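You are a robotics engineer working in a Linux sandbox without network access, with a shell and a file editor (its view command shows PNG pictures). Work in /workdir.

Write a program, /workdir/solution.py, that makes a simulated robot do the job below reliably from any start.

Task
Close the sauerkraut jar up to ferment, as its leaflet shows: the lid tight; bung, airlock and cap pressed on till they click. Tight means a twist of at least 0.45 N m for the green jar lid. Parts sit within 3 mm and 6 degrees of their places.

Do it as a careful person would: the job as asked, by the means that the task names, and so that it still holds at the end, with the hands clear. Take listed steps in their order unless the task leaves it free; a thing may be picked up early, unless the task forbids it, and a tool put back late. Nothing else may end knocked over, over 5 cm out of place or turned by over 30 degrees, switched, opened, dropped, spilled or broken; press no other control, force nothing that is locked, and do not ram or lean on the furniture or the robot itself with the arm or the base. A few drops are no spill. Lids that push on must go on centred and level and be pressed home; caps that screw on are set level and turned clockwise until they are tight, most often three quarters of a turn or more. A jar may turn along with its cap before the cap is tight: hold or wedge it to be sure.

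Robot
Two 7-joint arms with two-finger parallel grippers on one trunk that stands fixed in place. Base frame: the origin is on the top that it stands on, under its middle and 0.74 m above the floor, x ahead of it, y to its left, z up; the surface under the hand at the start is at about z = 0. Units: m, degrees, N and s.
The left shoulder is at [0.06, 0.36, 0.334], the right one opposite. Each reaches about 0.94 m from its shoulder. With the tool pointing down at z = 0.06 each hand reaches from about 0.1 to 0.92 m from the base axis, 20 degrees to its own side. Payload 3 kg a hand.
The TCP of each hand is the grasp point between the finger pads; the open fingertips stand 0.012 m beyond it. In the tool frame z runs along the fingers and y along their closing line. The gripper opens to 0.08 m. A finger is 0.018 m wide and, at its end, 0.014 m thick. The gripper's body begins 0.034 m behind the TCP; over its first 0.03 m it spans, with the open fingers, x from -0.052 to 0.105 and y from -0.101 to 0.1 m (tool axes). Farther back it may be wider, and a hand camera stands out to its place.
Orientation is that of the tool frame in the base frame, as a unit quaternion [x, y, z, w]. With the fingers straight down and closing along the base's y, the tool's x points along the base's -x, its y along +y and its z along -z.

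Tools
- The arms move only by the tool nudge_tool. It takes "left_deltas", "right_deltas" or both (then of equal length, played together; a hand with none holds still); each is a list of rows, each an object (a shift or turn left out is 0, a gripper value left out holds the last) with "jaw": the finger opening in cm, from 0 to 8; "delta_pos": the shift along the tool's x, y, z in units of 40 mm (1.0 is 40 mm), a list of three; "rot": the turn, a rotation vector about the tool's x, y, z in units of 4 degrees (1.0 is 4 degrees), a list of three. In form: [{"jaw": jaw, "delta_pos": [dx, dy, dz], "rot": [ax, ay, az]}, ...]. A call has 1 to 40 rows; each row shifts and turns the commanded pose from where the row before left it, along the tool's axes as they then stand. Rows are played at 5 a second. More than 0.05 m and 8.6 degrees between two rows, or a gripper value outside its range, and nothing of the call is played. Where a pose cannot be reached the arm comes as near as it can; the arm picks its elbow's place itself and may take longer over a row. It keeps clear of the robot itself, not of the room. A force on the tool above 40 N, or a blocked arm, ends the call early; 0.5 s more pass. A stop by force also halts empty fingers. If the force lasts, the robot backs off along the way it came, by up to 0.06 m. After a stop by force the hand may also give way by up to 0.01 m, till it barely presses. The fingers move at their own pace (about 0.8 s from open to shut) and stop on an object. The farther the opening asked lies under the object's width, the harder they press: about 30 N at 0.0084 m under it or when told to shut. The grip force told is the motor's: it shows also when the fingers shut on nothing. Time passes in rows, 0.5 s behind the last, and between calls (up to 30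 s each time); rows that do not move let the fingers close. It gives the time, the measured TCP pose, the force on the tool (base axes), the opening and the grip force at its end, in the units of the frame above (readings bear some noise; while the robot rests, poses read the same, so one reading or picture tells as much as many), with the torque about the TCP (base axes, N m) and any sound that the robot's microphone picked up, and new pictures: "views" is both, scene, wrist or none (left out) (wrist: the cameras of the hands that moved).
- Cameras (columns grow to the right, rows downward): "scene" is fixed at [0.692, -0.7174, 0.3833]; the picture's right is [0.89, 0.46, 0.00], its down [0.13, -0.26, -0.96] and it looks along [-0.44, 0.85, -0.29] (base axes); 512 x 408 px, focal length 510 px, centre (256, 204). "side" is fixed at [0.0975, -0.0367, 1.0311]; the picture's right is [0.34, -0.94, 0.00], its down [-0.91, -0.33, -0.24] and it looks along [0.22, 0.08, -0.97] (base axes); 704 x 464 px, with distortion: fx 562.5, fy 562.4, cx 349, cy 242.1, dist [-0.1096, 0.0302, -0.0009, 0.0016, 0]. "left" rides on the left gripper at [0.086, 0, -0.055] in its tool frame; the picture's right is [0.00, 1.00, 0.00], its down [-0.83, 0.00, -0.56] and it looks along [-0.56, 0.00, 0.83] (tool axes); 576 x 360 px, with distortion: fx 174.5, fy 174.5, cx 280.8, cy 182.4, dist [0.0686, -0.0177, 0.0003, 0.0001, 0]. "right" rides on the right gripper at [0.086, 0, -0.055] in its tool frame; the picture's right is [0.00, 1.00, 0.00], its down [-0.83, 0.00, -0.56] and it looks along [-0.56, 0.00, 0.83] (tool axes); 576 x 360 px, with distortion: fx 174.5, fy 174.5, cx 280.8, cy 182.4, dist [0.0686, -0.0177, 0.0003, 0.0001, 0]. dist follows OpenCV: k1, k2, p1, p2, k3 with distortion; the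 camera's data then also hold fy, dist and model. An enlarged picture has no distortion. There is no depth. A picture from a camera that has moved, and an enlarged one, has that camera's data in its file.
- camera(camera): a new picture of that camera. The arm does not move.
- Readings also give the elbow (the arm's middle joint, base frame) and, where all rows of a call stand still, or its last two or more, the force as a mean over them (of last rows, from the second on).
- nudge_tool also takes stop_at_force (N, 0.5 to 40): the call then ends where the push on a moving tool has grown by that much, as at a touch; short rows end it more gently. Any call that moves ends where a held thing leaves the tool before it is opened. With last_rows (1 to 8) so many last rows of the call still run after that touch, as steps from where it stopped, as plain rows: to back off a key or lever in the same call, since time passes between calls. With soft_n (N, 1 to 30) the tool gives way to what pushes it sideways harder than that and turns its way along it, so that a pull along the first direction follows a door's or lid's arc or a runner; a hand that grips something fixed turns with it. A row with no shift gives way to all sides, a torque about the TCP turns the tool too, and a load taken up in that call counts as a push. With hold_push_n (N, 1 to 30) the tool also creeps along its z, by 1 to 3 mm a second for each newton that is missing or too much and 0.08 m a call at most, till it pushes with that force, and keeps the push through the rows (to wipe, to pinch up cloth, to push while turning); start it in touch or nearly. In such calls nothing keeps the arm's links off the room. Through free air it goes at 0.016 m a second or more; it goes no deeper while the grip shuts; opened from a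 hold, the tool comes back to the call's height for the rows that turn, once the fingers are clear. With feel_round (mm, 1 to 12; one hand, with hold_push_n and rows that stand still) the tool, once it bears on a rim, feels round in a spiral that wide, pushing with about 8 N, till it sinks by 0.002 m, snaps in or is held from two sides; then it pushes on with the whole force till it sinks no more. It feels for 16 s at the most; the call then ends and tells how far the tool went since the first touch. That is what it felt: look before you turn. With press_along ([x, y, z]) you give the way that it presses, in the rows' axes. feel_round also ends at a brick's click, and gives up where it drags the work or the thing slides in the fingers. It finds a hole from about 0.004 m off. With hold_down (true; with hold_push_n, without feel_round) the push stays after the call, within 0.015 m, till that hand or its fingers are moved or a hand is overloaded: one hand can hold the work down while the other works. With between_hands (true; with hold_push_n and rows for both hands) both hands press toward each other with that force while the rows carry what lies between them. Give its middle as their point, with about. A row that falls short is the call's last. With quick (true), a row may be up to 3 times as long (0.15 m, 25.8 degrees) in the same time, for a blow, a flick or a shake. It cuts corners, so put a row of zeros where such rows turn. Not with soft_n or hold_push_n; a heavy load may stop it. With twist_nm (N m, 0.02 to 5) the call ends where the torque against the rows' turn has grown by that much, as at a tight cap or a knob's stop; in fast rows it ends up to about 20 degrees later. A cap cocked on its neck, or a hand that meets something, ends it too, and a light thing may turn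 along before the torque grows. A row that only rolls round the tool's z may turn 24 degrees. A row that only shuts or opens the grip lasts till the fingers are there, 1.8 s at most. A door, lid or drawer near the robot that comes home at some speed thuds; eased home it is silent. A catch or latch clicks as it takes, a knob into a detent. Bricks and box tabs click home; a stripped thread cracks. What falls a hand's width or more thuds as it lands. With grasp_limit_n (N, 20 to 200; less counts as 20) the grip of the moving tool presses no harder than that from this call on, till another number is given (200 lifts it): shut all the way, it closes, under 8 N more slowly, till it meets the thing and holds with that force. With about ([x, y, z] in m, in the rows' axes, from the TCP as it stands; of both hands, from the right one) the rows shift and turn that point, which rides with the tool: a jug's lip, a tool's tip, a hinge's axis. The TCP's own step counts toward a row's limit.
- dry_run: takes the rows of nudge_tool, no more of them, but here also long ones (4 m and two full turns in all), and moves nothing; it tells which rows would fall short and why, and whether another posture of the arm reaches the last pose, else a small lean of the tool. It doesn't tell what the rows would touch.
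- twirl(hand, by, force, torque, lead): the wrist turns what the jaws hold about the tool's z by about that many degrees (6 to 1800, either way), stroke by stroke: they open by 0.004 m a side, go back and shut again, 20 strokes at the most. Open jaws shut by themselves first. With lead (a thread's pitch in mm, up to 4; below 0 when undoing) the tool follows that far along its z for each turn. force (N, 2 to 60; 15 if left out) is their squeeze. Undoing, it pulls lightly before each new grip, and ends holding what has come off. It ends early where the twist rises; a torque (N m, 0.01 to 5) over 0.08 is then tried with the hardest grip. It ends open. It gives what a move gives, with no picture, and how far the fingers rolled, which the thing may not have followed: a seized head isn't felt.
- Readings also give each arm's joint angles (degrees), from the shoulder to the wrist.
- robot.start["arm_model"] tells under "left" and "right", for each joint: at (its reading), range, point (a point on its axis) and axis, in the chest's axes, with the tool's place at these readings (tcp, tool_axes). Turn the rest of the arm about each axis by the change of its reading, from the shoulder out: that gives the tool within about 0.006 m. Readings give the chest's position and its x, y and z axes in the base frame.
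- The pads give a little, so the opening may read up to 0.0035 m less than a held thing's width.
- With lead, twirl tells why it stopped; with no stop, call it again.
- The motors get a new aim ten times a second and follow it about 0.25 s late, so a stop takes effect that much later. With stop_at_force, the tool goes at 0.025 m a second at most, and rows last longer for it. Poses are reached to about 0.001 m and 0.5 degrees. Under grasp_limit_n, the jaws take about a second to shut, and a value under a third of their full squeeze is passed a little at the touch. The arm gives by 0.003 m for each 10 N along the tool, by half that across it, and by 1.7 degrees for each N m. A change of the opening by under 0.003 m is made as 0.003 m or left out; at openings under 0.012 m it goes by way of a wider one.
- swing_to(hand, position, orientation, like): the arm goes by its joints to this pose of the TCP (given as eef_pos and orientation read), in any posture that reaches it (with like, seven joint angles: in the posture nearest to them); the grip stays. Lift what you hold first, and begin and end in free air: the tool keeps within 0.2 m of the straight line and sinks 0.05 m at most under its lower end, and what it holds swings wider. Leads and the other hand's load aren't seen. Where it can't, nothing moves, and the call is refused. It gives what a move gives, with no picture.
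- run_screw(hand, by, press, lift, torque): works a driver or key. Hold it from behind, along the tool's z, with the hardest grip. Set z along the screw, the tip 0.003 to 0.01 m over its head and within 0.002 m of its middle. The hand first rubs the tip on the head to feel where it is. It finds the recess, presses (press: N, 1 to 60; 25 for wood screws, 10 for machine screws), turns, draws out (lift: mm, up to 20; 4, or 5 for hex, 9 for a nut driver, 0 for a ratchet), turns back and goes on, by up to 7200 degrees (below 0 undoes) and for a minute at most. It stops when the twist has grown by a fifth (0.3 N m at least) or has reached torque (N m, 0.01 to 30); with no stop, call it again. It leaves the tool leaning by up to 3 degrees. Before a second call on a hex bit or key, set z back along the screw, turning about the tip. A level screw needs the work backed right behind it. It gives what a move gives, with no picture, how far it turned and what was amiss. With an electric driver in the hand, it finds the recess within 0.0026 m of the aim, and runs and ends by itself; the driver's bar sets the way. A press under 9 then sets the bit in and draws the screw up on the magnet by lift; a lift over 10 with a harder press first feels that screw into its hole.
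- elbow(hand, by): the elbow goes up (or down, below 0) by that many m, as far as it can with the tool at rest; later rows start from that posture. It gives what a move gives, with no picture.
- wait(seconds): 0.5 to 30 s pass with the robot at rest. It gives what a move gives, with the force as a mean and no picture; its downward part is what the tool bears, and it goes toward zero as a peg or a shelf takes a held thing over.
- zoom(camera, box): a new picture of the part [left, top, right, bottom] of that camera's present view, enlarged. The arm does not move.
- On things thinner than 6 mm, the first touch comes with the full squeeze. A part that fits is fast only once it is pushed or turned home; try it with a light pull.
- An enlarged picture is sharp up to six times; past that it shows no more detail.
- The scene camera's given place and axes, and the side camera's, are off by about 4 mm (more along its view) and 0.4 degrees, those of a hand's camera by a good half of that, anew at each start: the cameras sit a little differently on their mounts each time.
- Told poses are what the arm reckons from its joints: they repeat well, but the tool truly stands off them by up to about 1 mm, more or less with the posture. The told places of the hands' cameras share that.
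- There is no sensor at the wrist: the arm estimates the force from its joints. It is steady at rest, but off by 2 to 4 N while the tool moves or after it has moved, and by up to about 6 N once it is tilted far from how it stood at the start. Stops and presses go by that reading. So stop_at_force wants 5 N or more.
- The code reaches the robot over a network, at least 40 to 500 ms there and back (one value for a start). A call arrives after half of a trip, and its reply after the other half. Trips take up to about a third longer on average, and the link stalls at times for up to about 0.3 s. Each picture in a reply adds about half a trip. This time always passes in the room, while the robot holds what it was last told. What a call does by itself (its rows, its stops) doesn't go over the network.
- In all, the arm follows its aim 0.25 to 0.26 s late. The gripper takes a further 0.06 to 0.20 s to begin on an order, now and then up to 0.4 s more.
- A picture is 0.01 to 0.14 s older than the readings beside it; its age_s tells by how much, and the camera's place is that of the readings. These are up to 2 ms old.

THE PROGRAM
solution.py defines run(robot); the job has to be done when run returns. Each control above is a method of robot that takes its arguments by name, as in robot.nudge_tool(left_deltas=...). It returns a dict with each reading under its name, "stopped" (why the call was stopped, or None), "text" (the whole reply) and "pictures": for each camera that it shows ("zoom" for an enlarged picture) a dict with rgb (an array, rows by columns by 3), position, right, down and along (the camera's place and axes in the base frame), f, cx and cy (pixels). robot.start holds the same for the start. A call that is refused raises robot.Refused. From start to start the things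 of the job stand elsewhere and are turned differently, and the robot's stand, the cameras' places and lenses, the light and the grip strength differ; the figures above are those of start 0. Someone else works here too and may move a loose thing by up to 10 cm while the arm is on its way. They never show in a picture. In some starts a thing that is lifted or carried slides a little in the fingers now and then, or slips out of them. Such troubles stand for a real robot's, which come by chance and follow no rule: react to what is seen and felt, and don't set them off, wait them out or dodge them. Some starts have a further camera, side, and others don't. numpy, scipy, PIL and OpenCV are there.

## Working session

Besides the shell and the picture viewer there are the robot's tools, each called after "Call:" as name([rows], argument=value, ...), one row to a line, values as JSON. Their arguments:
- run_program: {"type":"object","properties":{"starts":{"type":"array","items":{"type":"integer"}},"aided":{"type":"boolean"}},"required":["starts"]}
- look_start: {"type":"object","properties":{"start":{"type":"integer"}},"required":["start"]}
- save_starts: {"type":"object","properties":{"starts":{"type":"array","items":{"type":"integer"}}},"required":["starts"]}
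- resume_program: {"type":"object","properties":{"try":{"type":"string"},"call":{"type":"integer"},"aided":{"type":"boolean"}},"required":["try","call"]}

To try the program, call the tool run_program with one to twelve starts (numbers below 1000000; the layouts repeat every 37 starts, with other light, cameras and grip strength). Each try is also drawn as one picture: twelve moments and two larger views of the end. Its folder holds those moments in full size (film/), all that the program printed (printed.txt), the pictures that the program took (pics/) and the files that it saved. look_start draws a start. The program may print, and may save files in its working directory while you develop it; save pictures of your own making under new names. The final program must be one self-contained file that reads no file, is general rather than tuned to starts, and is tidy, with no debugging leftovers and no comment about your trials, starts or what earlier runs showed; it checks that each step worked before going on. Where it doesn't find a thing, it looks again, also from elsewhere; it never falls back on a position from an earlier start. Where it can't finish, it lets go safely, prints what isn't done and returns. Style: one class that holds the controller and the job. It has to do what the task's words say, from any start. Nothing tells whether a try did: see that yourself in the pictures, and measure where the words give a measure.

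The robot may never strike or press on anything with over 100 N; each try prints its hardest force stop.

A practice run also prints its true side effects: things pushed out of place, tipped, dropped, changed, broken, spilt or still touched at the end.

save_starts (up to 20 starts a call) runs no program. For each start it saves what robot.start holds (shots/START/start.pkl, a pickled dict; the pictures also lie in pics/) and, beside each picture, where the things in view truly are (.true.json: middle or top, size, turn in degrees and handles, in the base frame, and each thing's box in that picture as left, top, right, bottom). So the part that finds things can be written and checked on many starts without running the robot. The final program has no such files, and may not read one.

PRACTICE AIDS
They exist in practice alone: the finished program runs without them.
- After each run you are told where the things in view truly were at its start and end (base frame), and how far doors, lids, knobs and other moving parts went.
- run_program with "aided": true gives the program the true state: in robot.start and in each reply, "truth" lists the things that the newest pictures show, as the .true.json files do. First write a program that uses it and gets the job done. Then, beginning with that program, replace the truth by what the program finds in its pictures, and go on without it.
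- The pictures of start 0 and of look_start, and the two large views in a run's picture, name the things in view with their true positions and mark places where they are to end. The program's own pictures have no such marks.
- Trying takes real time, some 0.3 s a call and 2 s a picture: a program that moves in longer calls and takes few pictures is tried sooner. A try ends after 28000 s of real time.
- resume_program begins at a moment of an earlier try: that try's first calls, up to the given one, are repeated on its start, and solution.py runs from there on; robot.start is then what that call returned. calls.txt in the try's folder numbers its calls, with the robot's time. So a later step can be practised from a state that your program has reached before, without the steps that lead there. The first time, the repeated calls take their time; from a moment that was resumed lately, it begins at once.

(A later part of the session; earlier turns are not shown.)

Call:
run_program(starts=[172,173,174,175,176,177,178,179,180,181,182,183])

```text
start 172: the program ran to its end; ended at 779 s after 477 calls; force stops 0; side effects: none; picture: runs/104_start172/film.png
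truly, at the start (base frame, m): sauerkraut jar middle [0.33, 0.116, 0.059], turned -6.0 degrees; cabbage guard middle [0.258, 0.435, 0.027], turned 9.0 degrees; stoneware weight middle [0.229, 0.28, 0.021], turned -77.0 degrees; jar seal middle [0.443, 0.454, 0.015], turned 6.0 degrees; airlock bell middle [0.426, -0.078, 0.027], turned -107.0 degrees; green jar lid middle [0.382, 0.283, 0.028], turned -109.0 degrees; rubber bung middle [0.384, -0.184, 0.013], turned -158.0 degrees; airlock body middle [0.367, 0.003, 0.025], turned 85.0 degrees; airlock cap middle [0.297, -0.165, 0.016], turned 99.0 degrees; fermenting jar leaflet middle [0.638, 0.007, 0.133], turned -90.0 degrees; jar parts board middle [0.362, 0.35, 0.005], turned -85.0 degrees; airlock board middle [0.355, -0.09, 0.017], turned -90.0 degrees
truly, at the end (base frame, m): sauerkraut jar middle [0.33, 0.117, 0.059], turned -8.0 degrees; cabbage guard middle [0.329, 0.116, 0.097], turned -12.0 degrees; stoneware weight middle [0.329, 0.117, 0.098], turned -125.0 degrees; jar seal middle [0.331, 0.117, 0.117], turned -69.0 degrees; airlock bell middle [0.33, 0.117, 0.182], turned -62.0 degrees; green jar lid middle [0.33, 0.117, 0.123], turned 34.0 degrees; rubber bung middle [0.33, 0.117, 0.142], turned -100.0 degrees; airlock body middle [0.33, 0.117, 0.172], turned -41.0 degrees; airlock cap middle [0.33, 0.117, 0.207], turned -85.0 degrees

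start 173: the program ran to its end; ended at 573 s after 459 calls; force stops 0; side effects: none; picture: runs/104_start173/film.png
truly, at the start (base frame, m): sauerkraut jar middle [0.371, 0.105, 0.059], turned -80.0 degrees; cabbage guard middle [0.272, 0.432, 0.027], turned -94.0 degrees; stoneware weight middle [0.251, 0.308, 0.024], turned 135.0 degrees; jar seal middle [0.428, 0.412, 0.015], turned -114.0 degrees; airlock bell middle [0.344, 0.004, 0.027], turned 74.0 degrees; green jar lid middle [0.397, 0.262, 0.028], turned -163.0 degrees; rubber bung middle [0.445, -0.05, 0.013], turned -25.0 degrees; airlock body middle [0.466, -0.164, 0.018], turned -14.0 degrees; airlock cap middle [0.314, -0.093, 0.016], turned -61.0 degrees; jar parts board middle [0.355, 0.327, 0.005], turned -97.0 degrees; fermenting jar leaflet middle [0.624, 0.086, 0.133], turned -91.0 degrees; airlock board middle [0.338, -0.072, 0.017], turned -97.0 degrees
truly, at the end (base frame, m): sauerkraut jar middle [0.371, 0.105, 0.059], turned -81.0 degrees; cabbage guard middle [0.372, 0.105, 0.097], turned -138.0 degrees; stoneware weight middle [0.371, 0.104, 0.098], turned 49.0 degrees; jar seal middle [0.371, 0.105, 0.117], turned -145.0 degrees; airlock bell middle [0.371, 0.105, 0.182], turned 56.0 degrees; green jar lid middle [0.371, 0.105, 0.123], turned -17.0 degrees; rubber bung middle [0.371, 0.105, 0.141], turned -8.0 degrees; airlock body middle [0.371, 0.105, 0.172], turned 148.0 degrees; airlock cap middle [0.371, 0.105, 0.207], turned -27.0 degrees

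start 174: the program ran to its end; ended at 627 s after 505 calls; force stops 0; side effects: none; picture: runs/104_start174/film.png
truly, at the start (base frame, m): sauerkraut jar middle [0.406, -0.017, 0.059], turned -177.0 degrees; cabbage guard middle [0.261, 0.362, 0.027], turned -168.0 degrees; stoneware weight middle [0.284, 0.217, 0.024], turned -18.0 degrees; jar seal middle [0.442, 0.337, 0.015], turned -24.0 degrees; airlock bell middle [0.416, -0.138, 0.027], turned 177.0 degrees; green jar lid middle [0.434, 0.194, 0.028], turned -93.0 degrees; rubber bung middle [0.346, -0.169, 0.022], turned 153.0 degrees; airlock body middle [0.434, -0.267, 0.027], turned 80.0 degrees; airlock cap middle [0.339, -0.26, 0.016], turned -110.0 degrees; fermenting jar leaflet middle [0.639, -0.036, 0.133], turned -90.0 degrees; airlock board middle [0.371, -0.189, 0.017], turned -97.0 degrees; jar parts board middle [0.377, 0.258, 0.005], turned -93.0 degrees
truly, at the end (base frame, m): sauerkraut jar middle [0.406, -0.017, 0.059], turned -178.0 degrees; cabbage guard middle [0.405, -0.017, 0.097], turned -171.0 degrees; stoneware weight middle [0.405, -0.017, 0.098], turned 164.0 degrees; jar seal middle [0.406, -0.017, 0.117], turned -63.0 degrees; airlock bell middle [0.406, -0.017, 0.182], turned -166.0 degrees; green jar lid middle [0.406, -0.017, 0.123], turned 56.0 degrees; rubber bung middle [0.406, -0.017, 0.141], turned 169.0 degrees; airlock body middle [0.406, -0.017, 0.172], turned 149.0 degrees; airlock cap middle [0.406, -0.017, 0.207], turned 32.0 degrees

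start 175: the program ran to its end; ended at 941 s after 581 calls; force stops 0; side effects: none; picture: runs/104_start175/film.png
truly, at the start (base frame, m): sauerkraut jar middle [0.302, 0.001, 0.059], turned 166.0 degrees; cabbage guard middle [0.411, 0.411, 0.018], turned 116.0 degrees; stoneware weight middle [0.295, 0.221, 0.024], turned -23.0 degrees; jar seal middle [0.43, 0.29, 0.015], turned -90.0 degrees; airlock bell middle [0.262, -0.267, 0.018], turned -177.0 degrees; green jar lid middle [0.43, 0.165, 0.028], turned -90.0 degrees; rubber bung middle [0.375, -0.151, 0.022], turned 45.0 degrees; airlock body middle [0.456, -0.127, 0.021], turned -23.0 degrees; airlock cap middle [0.282, -0.193, 0.016], turned 21.0 degrees; fermenting jar leaflet middle [0.628, -0.005, 0.133], turned -92.0 degrees; airlock board middle [0.355, -0.19, 0.017], turned -90.0 degrees; jar parts board middle [0.37, 0.225, 0.005], turned -90.0 degrees
truly, at the end (base frame, m): sauerkraut jar middle [0.303, 0.001, 0.059], turned 164.0 degrees; cabbage guard middle [0.304, 0.001, 0.097], turned 32.0 degrees; stoneware weight middle [0.303, 0.0, 0.098], turned 176.0 degrees; jar seal middle [0.303, 0.001, 0.117], turned -171.0 degrees; airlock bell middle [0.302, 0.002, 0.182], turned -176.0 degrees; green jar lid middle [0.303, 0.001, 0.123], turned 59.0 degrees; rubber bung middle [0.303, 0.001, 0.141], turned 61.0 degrees; airlock body middle [0.303, 0.001, 0.172], turned -32.0 degrees; airlock cap middle [0.303, 0.001, 0.207], turned 172.0 degrees

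start 176: the program ran to its end; ended at 874 s after 536 calls; force stops 0; side effects: none; picture: runs/104_start176/film.png
truly, at the start (base frame, m): sauerkraut jar middle [0.274, -0.04, 0.059], turned -107.0 degrees; cabbage guard middle [0.227, 0.305, 0.027], turned 159.0 degrees; stoneware weight middle [0.148, 0.152, 0.024], turned -10.0 degrees; jar seal middle [0.366, 0.311, 0.014], turned -8.0 degrees; airlock bell middle [0.346, -0.238, 0.018], turned 86.0 degrees; green jar lid middle [0.274, 0.158, 0.028], turned 20.0 degrees; rubber bung middle [0.347, -0.329, 0.013], turned 99.0 degrees; airlock body middle [0.316, -0.118, 0.018], turned 79.0 degrees; airlock cap middle [0.162, -0.16, 0.014], turned 157.0 degrees; fermenting jar leaflet middle [0.527, -0.042, 0.133], turned -90.0 degrees
truly, at the end (base frame, m): sauerkraut jar middle [0.274, -0.04, 0.059], turned -109.0 degrees; cabbage guard middle [0.274, -0.04, 0.097], turned 147.0 degrees; stoneware weight middle [0.273, -0.04, 0.098], turned -27.0 degrees; jar seal middle [0.275, -0.04, 0.117], turned -69.0 degrees; airlock bell middle [0.274, -0.04, 0.182], turned -179.0 degrees; green jar lid middle [0.274, -0.04, 0.123], turned 7.0 degrees; rubber bung middle [0.274, -0.04, 0.141], turned 25.0 degrees; airlock body middle [0.274, -0.04, 0.172], turned -155.0 degrees; airlock cap middle [0.274, -0.04, 0.207], turned -172.0 degrees

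start 177: the program ran to its end; ended at 776 s after 496 calls; force stops 0; side effects: none; picture: runs/104_start177/film.png
truly, at the start (base frame, m): sauerkraut jar middle [0.349, 0.097, 0.059], turned -14.0 degrees; cabbage guard middle [0.292, 0.472, 0.023], turned 81.0 degrees; stoneware weight middle [0.252, 0.349, 0.024], turned -16.0 degrees; jar seal middle [0.487, 0.458, 0.011], turned -8.0 degrees; airlock bell middle [0.271, 0.015, 0.01], turned 21.0 degrees; green jar lid middle [0.425, 0.314, 0.028], turned 160.0 degrees; rubber bung middle [0.298, -0.079, 0.022], turned 150.0 degrees; airlock body middle [0.416, -0.168, 0.026], turned -51.0 degrees; airlock cap middle [0.275, -0.158, 0.013], turned 52.0 degrees; fermenting jar leaflet middle [0.63, 0.172, 0.133], turned -93.0 degrees; jar parts board middle [0.37, 0.325, 0.005], turned -90.0 degrees; airlock board middle [0.355, -0.09, 0.017], turned -90.0 degrees
truly, at the end (base frame, m): sauerkraut jar middle [0.35, 0.095, 0.059], turned -16.0 degrees; cabbage guard middle [0.349, 0.095, 0.097], turned 112.0 degrees; stoneware weight middle [0.349, 0.095, 0.098], turned -77.0 degrees; jar seal middle [0.35, 0.095, 0.117], turned -76.0 degrees; airlock bell middle [0.349, 0.095, 0.182], turned 85.0 degrees; green jar lid middle [0.35, 0.095, 0.123], turned -52.0 degrees; rubber bung middle [0.35, 0.095, 0.141], turned -177.0 degrees; airlock body middle [0.35, 0.095, 0.172], turned -47.0 degrees; airlock cap middle [0.35, 0.095, 0.207], turned -38.0 degrees

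start 178: the program ran to its end; ended at 813 s after 547 calls; force stops 0; side effects: none; picture: runs/104_start178/film.png
truly, at the start (base frame, m): sauerkraut jar middle [0.333, 0.046, 0.059], turned -77.0 degrees; cabbage guard middle [0.24, 0.314, 0.025], turned -92.0 degrees; stoneware weight middle [0.312, 0.212, 0.024], turned -88.0 degrees; jar seal middle [0.499, 0.4, 0.011], turned -63.0 degrees; airlock bell middle [0.383, -0.03, 0.01], turned 4.0 degrees; green jar lid middle [0.437, 0.217, 0.028], turned -88.0 degrees; rubber bung middle [0.319, -0.14, 0.022], turned 52.0 degrees; airlock body middle [0.385, -0.342, 0.018], turned 86.0 degrees; airlock cap middle [0.283, -0.225, 0.012], turned -40.0 degrees; fermenting jar leaflet middle [0.633, 0.053, 0.133], turned -88.0 degrees; jar parts board middle [0.375, 0.276, 0.005], turned -88.0 degrees; airlock board middle [0.355, -0.14, 0.017], turned -90.0 degrees
truly, at the end (base frame, m): sauerkraut jar middle [0.417, 0.054, 0.059], turned -82.0 degrees; cabbage guard middle [0.417, 0.054, 0.097], turned 163.0 degrees; stoneware weight middle [0.417, 0.054, 0.098], turned 105.0 degrees; jar seal middle [0.418, 0.054, 0.117], turned -154.0 degrees; airlock bell middle [0.419, 0.054, 0.182], turned 83.0 degrees; green jar lid middle [0.417, 0.054, 0.123], turned 45.0 degrees; rubber bung middle [0.417, 0.054, 0.141], turned -80.0 degrees; airlock body middle [0.417, 0.054, 0.172], turned 66.0 degrees; airlock cap middle [0.417, 0.054, 0.207], turned -139.0 degrees

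start 179: the program ran to its end; ended at 576 s after 445 calls; force stops 0; side effects: none; picture: runs/104_start179/film.png
truly, at the start (base frame, m): sauerkraut jar middle [0.286, 0.112, 0.059], turned -82.0 degrees; cabbage guard middle [0.238, 0.432, 0.027], turned -64.0 degrees; stoneware weight middle [0.27, 0.324, 0.024], turned -81.0 degrees; jar seal middle [0.362, 0.462, 0.015], turned -97.0 degrees; airlock bell middle [0.402, -0.211, 0.01], turned -147.0 degrees; green jar lid middle [0.397, 0.302, 0.028], turned 7.0 degrees; rubber bung middle [0.32, -0.1, 0.022], turned -121.0 degrees; airlock body middle [0.309, 0.041, 0.018], turned -114.0 degrees; airlock cap middle [0.361, -0.024, 0.013], turned 134.0 degrees; fermenting jar leaflet middle [0.578, 0.079, 0.133], turned -89.0 degrees; airlock board middle [0.32, -0.109, 0.017], turned -96.0 degrees; jar parts board middle [0.306, 0.344, 0.005], turned -84.0 degrees
truly, at the end (base frame, m): sauerkraut jar middle [0.287, 0.112, 0.059], turned -84.0 degrees; cabbage guard middle [0.287, 0.112, 0.097], turned -152.0 degrees; stoneware weight middle [0.287, 0.113, 0.098], turned -112.0 degrees; jar seal middle [0.287, 0.112, 0.117], turned -154.0 degrees; airlock bell middle [0.288, 0.112, 0.182], turned 14.0 degrees; green jar lid middle [0.287, 0.112, 0.123], turned 124.0 degrees; rubber bung middle [0.287, 0.112, 0.141], turned -79.0 degrees; airlock body middle [0.287, 0.112, 0.172], turned 57.0 degrees; airlock cap middle [0.287, 0.112, 0.207], turned 141.0 degrees

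start 180: the program ran to its end; ended at 621 s after 463 calls; force stops 0; side effects: none; picture: runs/104_start180/film.png
truly, at the start (base frame, m): sauerkraut jar middle [0.322, 0.072, 0.059], turned -179.0 degrees; cabbage guard middle [0.255, 0.323, 0.027], turned -121.0 degrees; stoneware weight middle [0.27, 0.221, 0.024], turned -90.0 degrees; jar seal middle [0.409, 0.388, 0.015], turned 151.0 degrees; airlock bell middle [0.317, -0.078, 0.027], turned 8.0 degrees; green jar lid middle [0.395, 0.222, 0.028], turned -90.0 degrees; rubber bung middle [0.429, -0.144, 0.013], turned 23.0 degrees; airlock body middle [0.287, -0.203, 0.027], turned 15.0 degrees; airlock cap middle [0.224, -0.207, 0.016], turned -77.0 degrees; fermenting jar leaflet middle [0.583, 0.005, 0.133], turned -89.0 degrees; jar parts board middle [0.335, 0.283, 0.005], turned -90.0 degrees; airlock board middle [0.294, -0.15, 0.017], turned -98.0 degrees
truly, at the end (base frame, m): sauerkraut jar middle [0.323, 0.072, 0.059], turned -180.0 degrees; cabbage guard middle [0.323, 0.072, 0.097], turned 167.0 degrees; stoneware weight middle [0.322, 0.071, 0.098], turned 103.0 degrees; jar seal middle [0.323, 0.071, 0.117], turned 75.0 degrees; airlock bell middle [0.323, 0.072, 0.182], turned 36.0 degrees; green jar lid middle [0.323, 0.072, 0.123], turned 57.0 degrees; rubber bung middle [0.322, 0.072, 0.141], turned 71.0 degrees; airlock body middle [0.322, 0.072, 0.172], turned -44.0 degrees; airlock cap middle [0.322, 0.071, 0.207], turned -116.0 degrees

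start 181: the program ran to its end; ended at 590 s after 448 calls; force stops 0; side effects: none; picture: runs/104_start181/film.png
truly, at the start (base frame, m): sauerkraut jar middle [0.261, 0.05, 0.059], turned 64.0 degrees; cabbage guard middle [0.231, 0.396, 0.027], turned -13.0 degrees; stoneware weight middle [0.216, 0.295, 0.024], turned -93.0 degrees; jar seal middle [0.412, 0.413, 0.015], turned 156.0 degrees; airlock bell middle [0.215, -0.138, 0.018], turned -110.0 degrees; green jar lid middle [0.394, 0.253, 0.028], turned -90.0 degrees; rubber bung middle [0.316, -0.143, 0.022], turned 173.0 degrees; airlock body middle [0.397, -0.215, 0.026], turned -31.0 degrees; airlock cap middle [0.376, -0.066, 0.012], turned -69.0 degrees; fermenting jar leaflet middle [0.584, 0.102, 0.133], turned -90.0 degrees; airlock board middle [0.314, -0.163, 0.017], turned -84.0 degrees
truly, at the end (base frame, m): sauerkraut jar middle [0.262, 0.05, 0.059], turned 64.0 degrees; cabbage guard middle [0.262, 0.05, 0.097], turned -31.0 degrees; stoneware weight middle [0.262, 0.05, 0.098], turned -96.0 degrees; jar seal middle [0.262, 0.05, 0.117], turned 84.0 degrees; airlock bell middle [0.261, 0.05, 0.182], turned 41.0 degrees; green jar lid middle [0.262, 0.05, 0.123], turned 48.0 degrees; rubber bung middle [0.262, 0.05, 0.142], turned -154.0 degrees; airlock body middle [0.262, 0.05, 0.172], turned -29.0 degrees; airlock cap middle [0.262, 0.05, 0.207], turned -55.0 degrees

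start 182: the program ran to its end; ended at 616 s after 462 calls; force stops 0; side effects: none; picture: runs/104_start182/film.png
truly, at the start (base frame, m): sauerkraut jar middle [0.34, 0.157, 0.059], turned 24.0 degrees; cabbage guard middle [0.191, 0.465, 0.025], turned 104.0 degrees; stoneware weight middle [0.223, 0.332, 0.024], turned -126.0 degrees; jar seal middle [0.405, 0.527, 0.011], turned -178.0 degrees; airlock bell middle [0.288, -0.05, 0.027], turned -16.0 degrees; green jar lid middle [0.363, 0.343, 0.028], turned -10.0 degrees; rubber bung middle [0.334, 0.026, 0.022], turned 49.0 degrees; airlock body middle [0.358, -0.052, 0.026], turned 18.0 degrees; airlock cap middle [0.317, -0.13, 0.013], turned -6.0 degrees; fermenting jar leaflet middle [0.576, 0.107, 0.133], turned -90.0 degrees; jar parts board middle [0.318, 0.377, 0.005], turned -94.0 degrees; airlock board middle [0.278, -0.032, 0.017], turned -105.0 degrees
truly, at the end (base frame, m): sauerkraut jar middle [0.34, 0.158, 0.059], turned 23.0 degrees; cabbage guard middle [0.341, 0.158, 0.097], turned 32.0 degrees; stoneware weight middle [0.34, 0.158, 0.098], turned -158.0 degrees; jar seal middle [0.339, 0.158, 0.117], turned 136.0 degrees; airlock bell middle [0.341, 0.158, 0.182], turned 44.0 degrees; green jar lid middle [0.34, 0.158, 0.123], turned 108.0 degrees; rubber bung middle [0.34, 0.158, 0.141], turned 34.0 degrees; airlock body middle [0.34, 0.157, 0.172], turned 164.0 degrees; airlock cap middle [0.34, 0.157, 0.207], turned 8.0 degrees

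start 183: the program ran to its end; ended at 679 s after 425 calls; force stops 0; side effects: none; picture: runs/104_start183/film.png
truly, at the start (base frame, m): sauerkraut jar middle [0.39, -0.03, 0.059], turned -88.0 degrees; cabbage guard middle [0.274, 0.363, 0.027], turned 16.0 degrees; stoneware weight middle [0.238, 0.203, 0.024], turned 122.0 degrees; jar seal middle [0.469, 0.322, 0.013], turned 138.0 degrees; airlock bell middle [0.378, -0.256, 0.027], turned -96.0 degrees; green jar lid middle [0.397, 0.171, 0.028], turned -95.0 degrees; rubber bung middle [0.268, -0.126, 0.013], turned -20.0 degrees; airlock body middle [0.341, -0.181, 0.027], turned 174.0 degrees; airlock cap middle [0.283, -0.233, 0.012], turned -175.0 degrees; fermenting jar leaflet middle [0.631, -0.012, 0.133], turned -89.0 degrees; airlock board middle [0.381, -0.205, 0.017], turned -102.0 degrees; jar parts board middle [0.343, 0.236, 0.005], turned -95.0 degrees
truly, at the end (base frame, m): sauerkraut jar middle [0.389, -0.031, 0.059], turned -90.0 degrees; cabbage guard middle [0.389, -0.031, 0.097], turned 21.0 degrees; stoneware weight middle [0.389, -0.031, 0.098], turned 172.0 degrees; jar seal middle [0.39, -0.031, 0.117], turned 107.0 degrees; airlock bell middle [0.389, -0.03, 0.182], turned -35.0 degrees; green jar lid middle [0.389, -0.031, 0.123], turned 93.0 degrees; rubber bung middle [0.389, -0.031, 0.141], turned -66.0 degrees; airlock body middle [0.389, -0.031, 0.172], turned -85.0 degrees; airlock cap middle [0.389, -0.031, 0.207], turned -164.0 degrees
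```

```bash
cd /workdir && for s in $(seq 172 183); do echo "== $s: $(cat runs/104_start$s/printed.txt | head -5)"; done; ls runs/104_start178; head -5 runs/104_start178/calls.txt | cut -c1-250; for s in $(seq 172 183); do echo "$s snaps: $(grep -ciE 'snap|click' runs/104_start$s/calls.txt) thud: $(grep -ci thud runs/104_start$s/calls.txt)"; done
```

```text
== 172: 
== 173: 
== 174: 
== 175: 
== 176: 
== 177: 
== 178: 
== 179: 
== 180: 
== 181: 
== 182: 
== 183: 
calls.txt
film
film.png
pics
printed.txt
solution.py
1 2.6 s swing_to
2 4.5 s swing_to
3 6.2 s swing_to
4 7.4 s wait
5 7.5 s zoom
172 snaps: 0 thud: 0
173 snaps: 0 thud: 0
174 snaps: 0 thud: 0
175 snaps: 0 thud: 0
176 snaps: 0 thud: 0
177 snaps: 0 thud: 0
178 snaps: 0 thud: 0
179 snaps: 0 thud: 0
180 snaps: 0 thud: 0
181 snaps: 0 thud: 0
182 snaps: 0 thud: 0
183 snaps: 0 thud: 0
```

View /workdir/runs/104_start178/film.png

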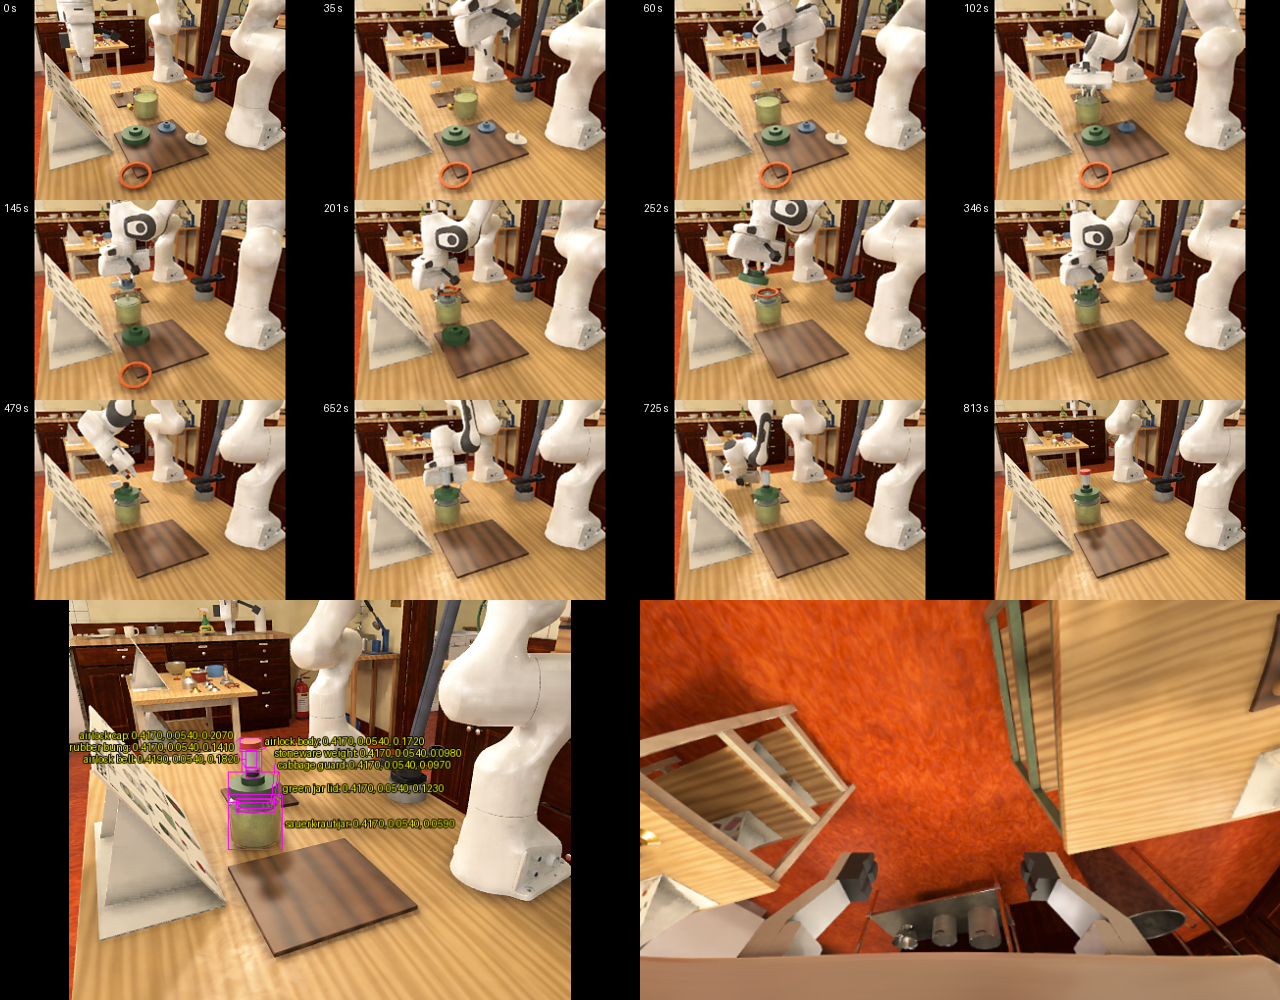

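Call:
run_program(starts=[184,185,186,187,188,189,190,191,192,193,194,195])

```text
start 184: the program ran to its end; ended at 549 s after 443 calls; force stops 0; side effects: none; picture: runs/105_start184/film.png
truly, at the start (base frame, m): sauerkraut jar middle [0.421, 0.048, 0.059], turned -3.0 degrees; cabbage guard middle [0.253, 0.397, 0.027], turned -84.0 degrees; stoneware weight middle [0.228, 0.249, 0.021], turned 94.0 degrees; jar seal middle [0.514, 0.388, 0.011], turned -36.0 degrees; airlock bell middle [0.352, -0.157, 0.027], turned 151.0 degrees; green jar lid middle [0.349, 0.23, 0.028], turned 96.0 degrees; rubber bung middle [0.287, -0.046, 0.013], turned 59.0 degrees; airlock body middle [0.559, -0.228, 0.018], turned -9.0 degrees; airlock cap middle [0.291, -0.22, 0.016], turned -164.0 degrees; fermenting jar leaflet middle [0.618, 0.066, 0.133], turned -87.0 degrees; jar parts board middle [0.366, 0.286, 0.005], turned -92.0 degrees; airlock board middle [0.352, -0.168, 0.017], turned -86.0 degrees
truly, at the end (base frame, m): sauerkraut jar middle [0.421, 0.047, 0.059], turned -4.0 degrees; cabbage guard middle [0.421, 0.047, 0.097], turned -87.0 degrees; stoneware weight middle [0.421, 0.047, 0.098], turned 163.0 degrees; jar seal middle [0.422, 0.047, 0.117], turned -65.0 degrees; airlock bell middle [0.421, 0.047, 0.182], turned 166.0 degrees; green jar lid middle [0.421, 0.047, 0.123], turned -85.0 degrees; rubber bung middle [0.421, 0.047, 0.141], turned 76.0 degrees; airlock body middle [0.421, 0.047, 0.172], turned 133.0 degrees; airlock cap middle [0.421, 0.047, 0.207], turned -31.0 degrees

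start 185: the program ran to its end; ended at 701 s after 503 calls; force stops 0; side effects: none; picture: runs/105_start185/film.png
truly, at the start (base frame, m): sauerkraut jar middle [0.292, 0.011, 0.059], turned -55.0 degrees; cabbage guard middle [0.318, 0.4, 0.023], turned 99.0 degrees; stoneware weight middle [0.263, 0.258, 0.024], turned 61.0 degrees; jar seal middle [0.472, 0.357, 0.012], turned -106.0 degrees; airlock bell middle [0.319, -0.08, 0.01], turned 173.0 degrees; green jar lid middle [0.401, 0.204, 0.028], turned -136.0 degrees; rubber bung middle [0.376, -0.142, 0.022], turned 60.0 degrees; airlock body middle [0.384, -0.282, 0.024], turned -30.0 degrees; airlock cap middle [0.292, -0.272, 0.014], turned -176.0 degrees; fermenting jar leaflet middle [0.617, -0.019, 0.133], turned -97.0 degrees; airlock board middle [0.355, -0.19, 0.017], turned -90.0 degrees; jar parts board middle [0.346, 0.247, 0.005], turned -95.0 degrees
truly, at the end (base frame, m): sauerkraut jar middle [0.293, 0.011, 0.059], turned -55.0 degrees; cabbage guard middle [0.293, 0.012, 0.097], turned 130.0 degrees; stoneware weight middle [0.293, 0.011, 0.098], turned 77.0 degrees; jar seal middle [0.293, 0.011, 0.117], turned -123.0 degrees; airlock bell middle [0.293, 0.01, 0.182], turned 80.0 degrees; green jar lid middle [0.293, 0.011, 0.123], turned 17.0 degrees; rubber bung middle [0.293, 0.011, 0.141], turned 46.0 degrees; airlock body middle [0.293, 0.011, 0.172], turned -39.0 degrees; airlock cap middle [0.293, 0.011, 0.207], turned 68.0 degrees

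start 186: the program ran to its end; ended at 663 s after 463 calls; force stops 0; side effects: none; picture: runs/105_start186/film.png
truly, at the start (base frame, m): sauerkraut jar middle [0.284, 0.055, 0.059], turned 57.0 degrees; cabbage guard middle [0.196, 0.396, 0.027], turned 123.0 degrees; stoneware weight middle [0.227, 0.227, 0.024], turned -106.0 degrees; jar seal middle [0.318, 0.462, 0.011], turned -14.0 degrees; airlock bell middle [0.264, -0.099, 0.027], turned -46.0 degrees; green jar lid middle [0.369, 0.242, 0.028], turned -88.0 degrees; rubber bung middle [0.394, -0.231, 0.013], turned 81.0 degrees; airlock body middle [0.361, -0.117, 0.027], turned -62.0 degrees; airlock cap middle [0.221, -0.205, 0.013], turned 57.0 degrees; fermenting jar leaflet middle [0.566, 0.097, 0.133], turned -93.0 degrees; airlock board middle [0.305, -0.14, 0.017], turned -90.0 degrees
truly, at the end (base frame, m): sauerkraut jar middle [0.285, 0.054, 0.059], turned 56.0 degrees; cabbage guard middle [0.285, 0.055, 0.097], turned 116.0 degrees; stoneware weight middle [0.285, 0.054, 0.098], turned -122.0 degrees; jar seal middle [0.286, 0.055, 0.117], turned -40.0 degrees; airlock bell middle [0.284, 0.055, 0.182], turned -28.0 degrees; green jar lid middle [0.285, 0.054, 0.123], turned 31.0 degrees; rubber bung middle [0.285, 0.054, 0.141], turned 140.0 degrees; airlock body middle [0.285, 0.054, 0.172], turned -87.0 degrees; airlock cap middle [0.285, 0.054, 0.207], turned 5.0 degrees

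start 187: the program ran to its end; ended at 585 s after 453 calls; force stops 0; side effects: none; picture: runs/105_start187/film.png
truly, at the start (base frame, m): sauerkraut jar middle [0.249, 0.063, 0.059], turned 72.0 degrees; cabbage guard middle [0.239, 0.399, 0.027], turned 2.0 degrees; stoneware weight middle [0.224, 0.225, 0.024], turned -111.0 degrees; jar seal middle [0.433, 0.446, 0.011], turned 152.0 degrees; airlock bell middle [0.294, -0.155, 0.027], turned 8.0 degrees; green jar lid middle [0.352, 0.305, 0.028], turned 97.0 degrees; rubber bung middle [0.399, -0.061, 0.013], turned 127.0 degrees; airlock body middle [0.26, -0.01, 0.018], turned 85.0 degrees; airlock cap middle [0.239, -0.221, 0.016], turned -138.0 degrees; fermenting jar leaflet middle [0.58, 0.029, 0.133], turned -92.0 degrees; airlock board middle [0.297, -0.148, 0.017], turned -91.0 degrees; jar parts board middle [0.333, 0.294, 0.005], turned -88.0 degrees
truly, at the end (base frame, m): sauerkraut jar middle [0.249, 0.063, 0.059], turned 70.0 degrees; cabbage guard middle [0.249, 0.063, 0.097], turned -63.0 degrees; stoneware weight middle [0.249, 0.064, 0.098], turned -82.0 degrees; jar seal middle [0.249, 0.064, 0.117], turned 107.0 degrees; airlock bell middle [0.249, 0.063, 0.182], turned 44.0 degrees; green jar lid middle [0.249, 0.063, 0.123], turned -116.0 degrees; rubber bung middle [0.249, 0.063, 0.141], turned 160.0 degrees; airlock body middle [0.249, 0.063, 0.172], turned -136.0 degrees; airlock cap middle [0.249, 0.064, 0.207], turned -178.0 degrees

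start 188: the program ran to its end; ended at 552 s after 434 calls; force stops 0; side effects: none; picture: runs/105_start188/film.png
truly, at the start (base frame, m): sauerkraut jar middle [0.411, -0.015, 0.059], turned 161.0 degrees; cabbage guard middle [0.384, 0.36, 0.025], turned 83.0 degrees; stoneware weight middle [0.234, 0.184, 0.022], turned 102.0 degrees; jar seal middle [0.515, 0.379, 0.011], turned -23.0 degrees; airlock bell middle [0.316, -0.283, 0.018], turned -165.0 degrees; green jar lid middle [0.438, 0.176, 0.028], turned -4.0 degrees; rubber bung middle [0.292, -0.215, 0.022], turned 138.0 degrees; airlock body middle [0.292, -0.086, 0.021], turned 132.0 degrees; airlock cap middle [0.401, -0.129, 0.016], turned 103.0 degrees; fermenting jar leaflet middle [0.622, -0.087, 0.133], turned -95.0 degrees; airlock board middle [0.355, -0.19, 0.017], turned -90.0 degrees; jar parts board middle [0.368, 0.225, 0.005], turned -90.0 degrees
truly, at the end (base frame, m): sauerkraut jar middle [0.41, -0.015, 0.059], turned 160.0 degrees; cabbage guard middle [0.411, -0.015, 0.097], turned -7.0 degrees; stoneware weight middle [0.411, -0.015, 0.098], turned 160.0 degrees; jar seal middle [0.411, -0.015, 0.117], turned -117.0 degrees; airlock bell middle [0.41, -0.016, 0.182], turned 32.0 degrees; green jar lid middle [0.41, -0.015, 0.123], turned 153.0 degrees; rubber bung middle [0.41, -0.015, 0.141], turned -74.0 degrees; airlock body middle [0.41, -0.015, 0.172], turned 154.0 degrees; airlock cap middle [0.41, -0.015, 0.207], turned 141.0 degrees

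start 189: the program ran to its end; ended at 634 s after 473 calls; force stops 0; side effects: none; picture: runs/105_start189/film.png
truly, at the start (base frame, m): sauerkraut jar middle [0.345, -0.045, 0.059], turned 123.0 degrees; cabbage guard middle [0.227, 0.281, 0.027], turned 14.0 degrees; stoneware weight middle [0.258, 0.135, 0.024], turned -94.0 degrees; jar seal middle [0.406, 0.283, 0.015], turned -28.0 degrees; airlock bell middle [0.41, -0.221, 0.01], turned -89.0 degrees; green jar lid middle [0.383, 0.129, 0.028], turned -94.0 degrees; rubber bung middle [0.264, -0.33, 0.013], turned -9.0 degrees; airlock body middle [0.292, -0.183, 0.027], turned 137.0 degrees; airlock cap middle [0.216, -0.158, 0.011], turned -81.0 degrees; fermenting jar leaflet middle [0.584, -0.068, 0.133], turned -91.0 degrees; airlock board middle [0.305, -0.24, 0.017], turned -90.0 degrees; jar parts board middle [0.327, 0.193, 0.005], turned -94.0 degrees
truly, at the end (base frame, m): sauerkraut jar middle [0.345, -0.046, 0.059], turned 121.0 degrees; cabbage guard middle [0.344, -0.046, 0.097], turned 47.0 degrees; stoneware weight middle [0.344, -0.046, 0.098], turned -158.0 degrees; jar seal middle [0.344, -0.046, 0.117], turned -83.0 degrees; airlock bell middle [0.344, -0.045, 0.182], turned -173.0 degrees; green jar lid middle [0.345, -0.046, 0.123], turned 47.0 degrees; rubber bung middle [0.345, -0.046, 0.141], turned -10.0 degrees; airlock body middle [0.345, -0.046, 0.172], turned -49.0 degrees; airlock cap middle [0.345, -0.046, 0.207], turned 31.0 degrees

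start 190: the program ran to its end; ended at 807 s after 525 calls; force stops 0; side effects: none; picture: runs/105_start190/film.png
truly, at the start (base frame, m): sauerkraut jar middle [0.341, 0.025, 0.059], turned -91.0 degrees; cabbage guard middle [0.258, 0.362, 0.027], turned 163.0 degrees; stoneware weight middle [0.242, 0.204, 0.024], turned 170.0 degrees; jar seal middle [0.418, 0.346, 0.015], turned -23.0 degrees; airlock bell middle [0.422, -0.287, 0.01], turned -3.0 degrees; green jar lid middle [0.405, 0.168, 0.028], turned -96.0 degrees; rubber bung middle [0.442, -0.097, 0.013], turned 112.0 degrees; airlock body middle [0.277, -0.09, 0.018], turned 101.0 degrees; airlock cap middle [0.269, -0.237, 0.014], turned 132.0 degrees; fermenting jar leaflet middle [0.623, -0.027, 0.133], turned -89.0 degrees; airlock board middle [0.355, -0.19, 0.017], turned -90.0 degrees; jar parts board middle [0.352, 0.234, 0.005], turned -96.0 degrees
truly, at the end (base frame, m): sauerkraut jar middle [0.341, 0.024, 0.059], turned -93.0 degrees; cabbage guard middle [0.341, 0.024, 0.097], turned 152.0 degrees; stoneware weight middle [0.342, 0.024, 0.098], turned -151.0 degrees; jar seal middle [0.34, 0.024, 0.117], turned -80.0 degrees; airlock bell middle [0.34, 0.024, 0.182], turned -171.0 degrees; green jar lid middle [0.341, 0.024, 0.123], turned 65.0 degrees; rubber bung middle [0.341, 0.024, 0.141], turned 88.0 degrees; airlock body middle [0.341, 0.024, 0.172], turned 109.0 degrees; airlock cap middle [0.341, 0.024, 0.207], turned 92.0 degrees

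start 191: the program ran to its end; ended at 557 s after 444 calls; force stops 0; side effects: none; picture: runs/105_start191/film.png
truly, at the start (base frame, m): sauerkraut jar middle [0.322, -0.008, 0.059], turned 58.0 degrees; cabbage guard middle [0.257, 0.306, 0.027], turned 109.0 degrees; stoneware weight middle [0.234, 0.183, 0.021], turned -58.0 degrees; jar seal middle [0.39, 0.362, 0.013], turned 12.0 degrees; airlock bell middle [0.378, -0.117, 0.027], turned 147.0 degrees; green jar lid middle [0.43, 0.165, 0.028], turned -90.0 degrees; rubber bung middle [0.44, -0.137, 0.022], turned 28.0 degrees; airlock body middle [0.392, -0.23, 0.027], turned -12.0 degrees; airlock cap middle [0.307, -0.234, 0.015], turned 28.0 degrees; fermenting jar leaflet middle [0.623, 0.014, 0.133], turned -87.0 degrees; airlock board middle [0.384, -0.193, 0.017], turned -80.0 degrees
truly, at the end (base frame, m): sauerkraut jar middle [0.322, -0.008, 0.059], turned 57.0 degrees; cabbage guard middle [0.321, -0.008, 0.097], turned 132.0 degrees; stoneware weight middle [0.321, -0.008, 0.098], turned 7.0 degrees; jar seal middle [0.322, -0.008, 0.117], turned -37.0 degrees; airlock bell middle [0.322, -0.008, 0.182], turned 162.0 degrees; green jar lid middle [0.322, -0.008, 0.123], turned 42.0 degrees; rubber bung middle [0.322, -0.008, 0.141], turned 66.0 degrees; airlock body middle [0.322, -0.008, 0.172], turned -60.0 degrees; airlock cap middle [0.322, -0.008, 0.207], turned 16.0 degrees

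start 192: the program ran to its end; ended at 778 s after 449 calls; force stops 0; side effects: none; picture: runs/105_start192/film.png
truly, at the start (base frame, m): sauerkraut jar middle [0.341, 0.004, 0.059], turned 24.0 degrees; cabbage guard middle [0.26, 0.408, 0.023], turned -10.0 degrees; stoneware weight middle [0.256, 0.263, 0.024], turned 89.0 degrees; jar seal middle [0.433, 0.356, 0.012], turned 123.0 degrees; airlock bell middle [0.397, -0.148, 0.027], turned -90.0 degrees; green jar lid middle [0.363, 0.181, 0.028], turned -98.0 degrees; rubber bung middle [0.332, -0.125, 0.022], turned 76.0 degrees; airlock body middle [0.494, -0.169, 0.018], turned 3.0 degrees; airlock cap middle [0.3, -0.274, 0.014], turned -119.0 degrees; fermenting jar leaflet middle [0.618, -0.071, 0.133], turned -96.0 degrees; airlock board middle [0.355, -0.19, 0.017], turned -90.0 degrees
truly, at the end (base frame, m): sauerkraut jar middle [0.341, 0.004, 0.059], turned 23.0 degrees; cabbage guard middle [0.341, 0.003, 0.097], turned -40.0 degrees; stoneware weight middle [0.341, 0.003, 0.098], turned 88.0 degrees; jar seal middle [0.342, 0.003, 0.117], turned 93.0 degrees; airlock bell middle [0.341, 0.003, 0.182], turned -57.0 degrees; green jar lid middle [0.341, 0.004, 0.123], turned 86.0 degrees; rubber bung middle [0.341, 0.004, 0.141], turned 118.0 degrees; airlock body middle [0.341, 0.004, 0.172], turned -67.0 degrees; airlock cap middle [0.341, 0.004, 0.207], turned 90.0 degrees

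start 193: the program ran to its end; ended at 644 s after 471 calls; force stops 0; side effects: none; picture: runs/105_start193/film.png
truly, at the start (base frame, m): sauerkraut jar middle [0.271, -0.009, 0.059], turned -172.0 degrees; cabbage guard middle [0.288, 0.361, 0.025], turned -172.0 degrees; stoneware weight middle [0.202, 0.169, 0.024], turned -3.0 degrees; jar seal middle [0.463, 0.275, 0.012], turned 90.0 degrees; airlock bell middle [0.217, -0.089, 0.01], turned 25.0 degrees; green jar lid middle [0.327, 0.155, 0.028], turned 157.0 degrees; rubber bung middle [0.373, -0.278, 0.012], turned -166.0 degrees; airlock body middle [0.367, -0.19, 0.027], turned -179.0 degrees; airlock cap middle [0.385, -0.108, 0.012], turned 99.0 degrees; fermenting jar leaflet middle [0.565, -0.001, 0.133], turned -88.0 degrees; airlock board middle [0.299, -0.185, 0.017], turned -87.0 degrees; jar parts board middle [0.32, 0.225, 0.005], turned -90.0 degrees
truly, at the end (base frame, m): sauerkraut jar middle [0.269, -0.007, 0.059], turned -174.0 degrees; cabbage guard middle [0.27, -0.008, 0.097], turned -128.0 degrees; stoneware weight middle [0.271, -0.007, 0.098], turned 44.0 degrees; jar seal middle [0.27, -0.007, 0.117], turned 34.0 degrees; airlock bell middle [0.269, -0.008, 0.182], turned 103.0 degrees; green jar lid middle [0.269, -0.007, 0.123], turned -41.0 degrees; rubber bung middle [0.269, -0.007, 0.141], turned 143.0 degrees; airlock body middle [0.269, -0.007, 0.172], turned -47.0 degrees; airlock cap middle [0.269, -0.007, 0.207], turned 142.0 degrees

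start 194: the program ran to its end; ended at 620 s after 469 calls; force stops 0; side effects: none; picture: runs/105_start194/film.png
truly, at the start (base frame, m): sauerkraut jar middle [0.373, 0.171, 0.059], turned 179.0 degrees; cabbage guard middle [0.232, 0.513, 0.025], turned -94.0 degrees; stoneware weight middle [0.272, 0.346, 0.024], turned -118.0 degrees; jar seal middle [0.396, 0.5, 0.015], turned -95.0 degrees; airlock bell middle [0.441, 0.061, 0.01], turned -24.0 degrees; green jar lid middle [0.424, 0.326, 0.028], turned -89.0 degrees; rubber bung middle [0.278, 0.052, 0.013], turned -126.0 degrees; airlock body middle [0.381, -0.182, 0.018], turned -102.0 degrees; airlock cap middle [0.28, -0.093, 0.016], turned 9.0 degrees; fermenting jar leaflet middle [0.612, 0.06, 0.133], turned -92.0 degrees; jar parts board middle [0.364, 0.385, 0.005], turned -89.0 degrees; airlock board middle [0.355, -0.04, 0.017], turned -90.0 degrees
truly, at the end (base frame, m): sauerkraut jar middle [0.373, 0.171, 0.059], turned 178.0 degrees; cabbage guard middle [0.373, 0.171, 0.097], turned -10.0 degrees; stoneware weight middle [0.373, 0.171, 0.098], turned -110.0 degrees; jar seal middle [0.372, 0.17, 0.117], turned -140.0 degrees; airlock bell middle [0.372, 0.172, 0.182], turned 25.0 degrees; green jar lid middle [0.373, 0.171, 0.123], turned 75.0 degrees; rubber bung middle [0.373, 0.171, 0.141], turned -111.0 degrees; airlock body middle [0.373, 0.171, 0.172], turned 132.0 degrees; airlock cap middle [0.373, 0.171, 0.207], turned 15.0 degrees

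start 195: the program ran to its end; ended at 698 s after 453 calls; force stops 0; side effects: none; picture: runs/105_start195/film.png
truly, at the start (base frame, m): sauerkraut jar middle [0.302, -0.108, 0.059], turned 122.0 degrees; cabbage guard middle [0.274, 0.188, 0.027], turned -91.0 degrees; stoneware weight middle [0.296, 0.304, 0.015], turned 160.0 degrees; jar seal middle [0.462, 0.195, 0.015], turned 179.0 degrees; airlock bell middle [0.43, -0.249, 0.027], turned -164.0 degrees; green jar lid middle [0.335, 0.061, 0.028], turned -117.0 degrees; rubber bung middle [0.348, -0.221, 0.022], turned -123.0 degrees; airlock body middle [0.373, -0.368, 0.026], turned -130.0 degrees; airlock cap middle [0.297, -0.313, 0.016], turned 88.0 degrees; fermenting jar leaflet middle [0.59, -0.167, 0.133], turned -93.0 degrees; airlock board middle [0.355, -0.29, 0.017], turned -90.0 degrees
truly, at the end (base frame, m): sauerkraut jar middle [0.299, -0.099, 0.059], turned 64.0 degrees; cabbage guard middle [0.294, -0.098, 0.097], turned 25.0 degrees; stoneware weight middle [0.293, -0.097, 0.098], turned 98.0 degrees; jar seal middle [0.299, -0.099, 0.117], turned 101.0 degrees; airlock bell middle [0.298, -0.1, 0.182], turned -162.0 degrees; green jar lid middle [0.299, -0.099, 0.123], turned -42.0 degrees; rubber bung middle [0.299, -0.099, 0.141], turned -125.0 degrees; airlock body middle [0.299, -0.099, 0.172], turned -8.0 degrees; airlock cap middle [0.299, -0.1, 0.207], turned 82.0 degrees
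```

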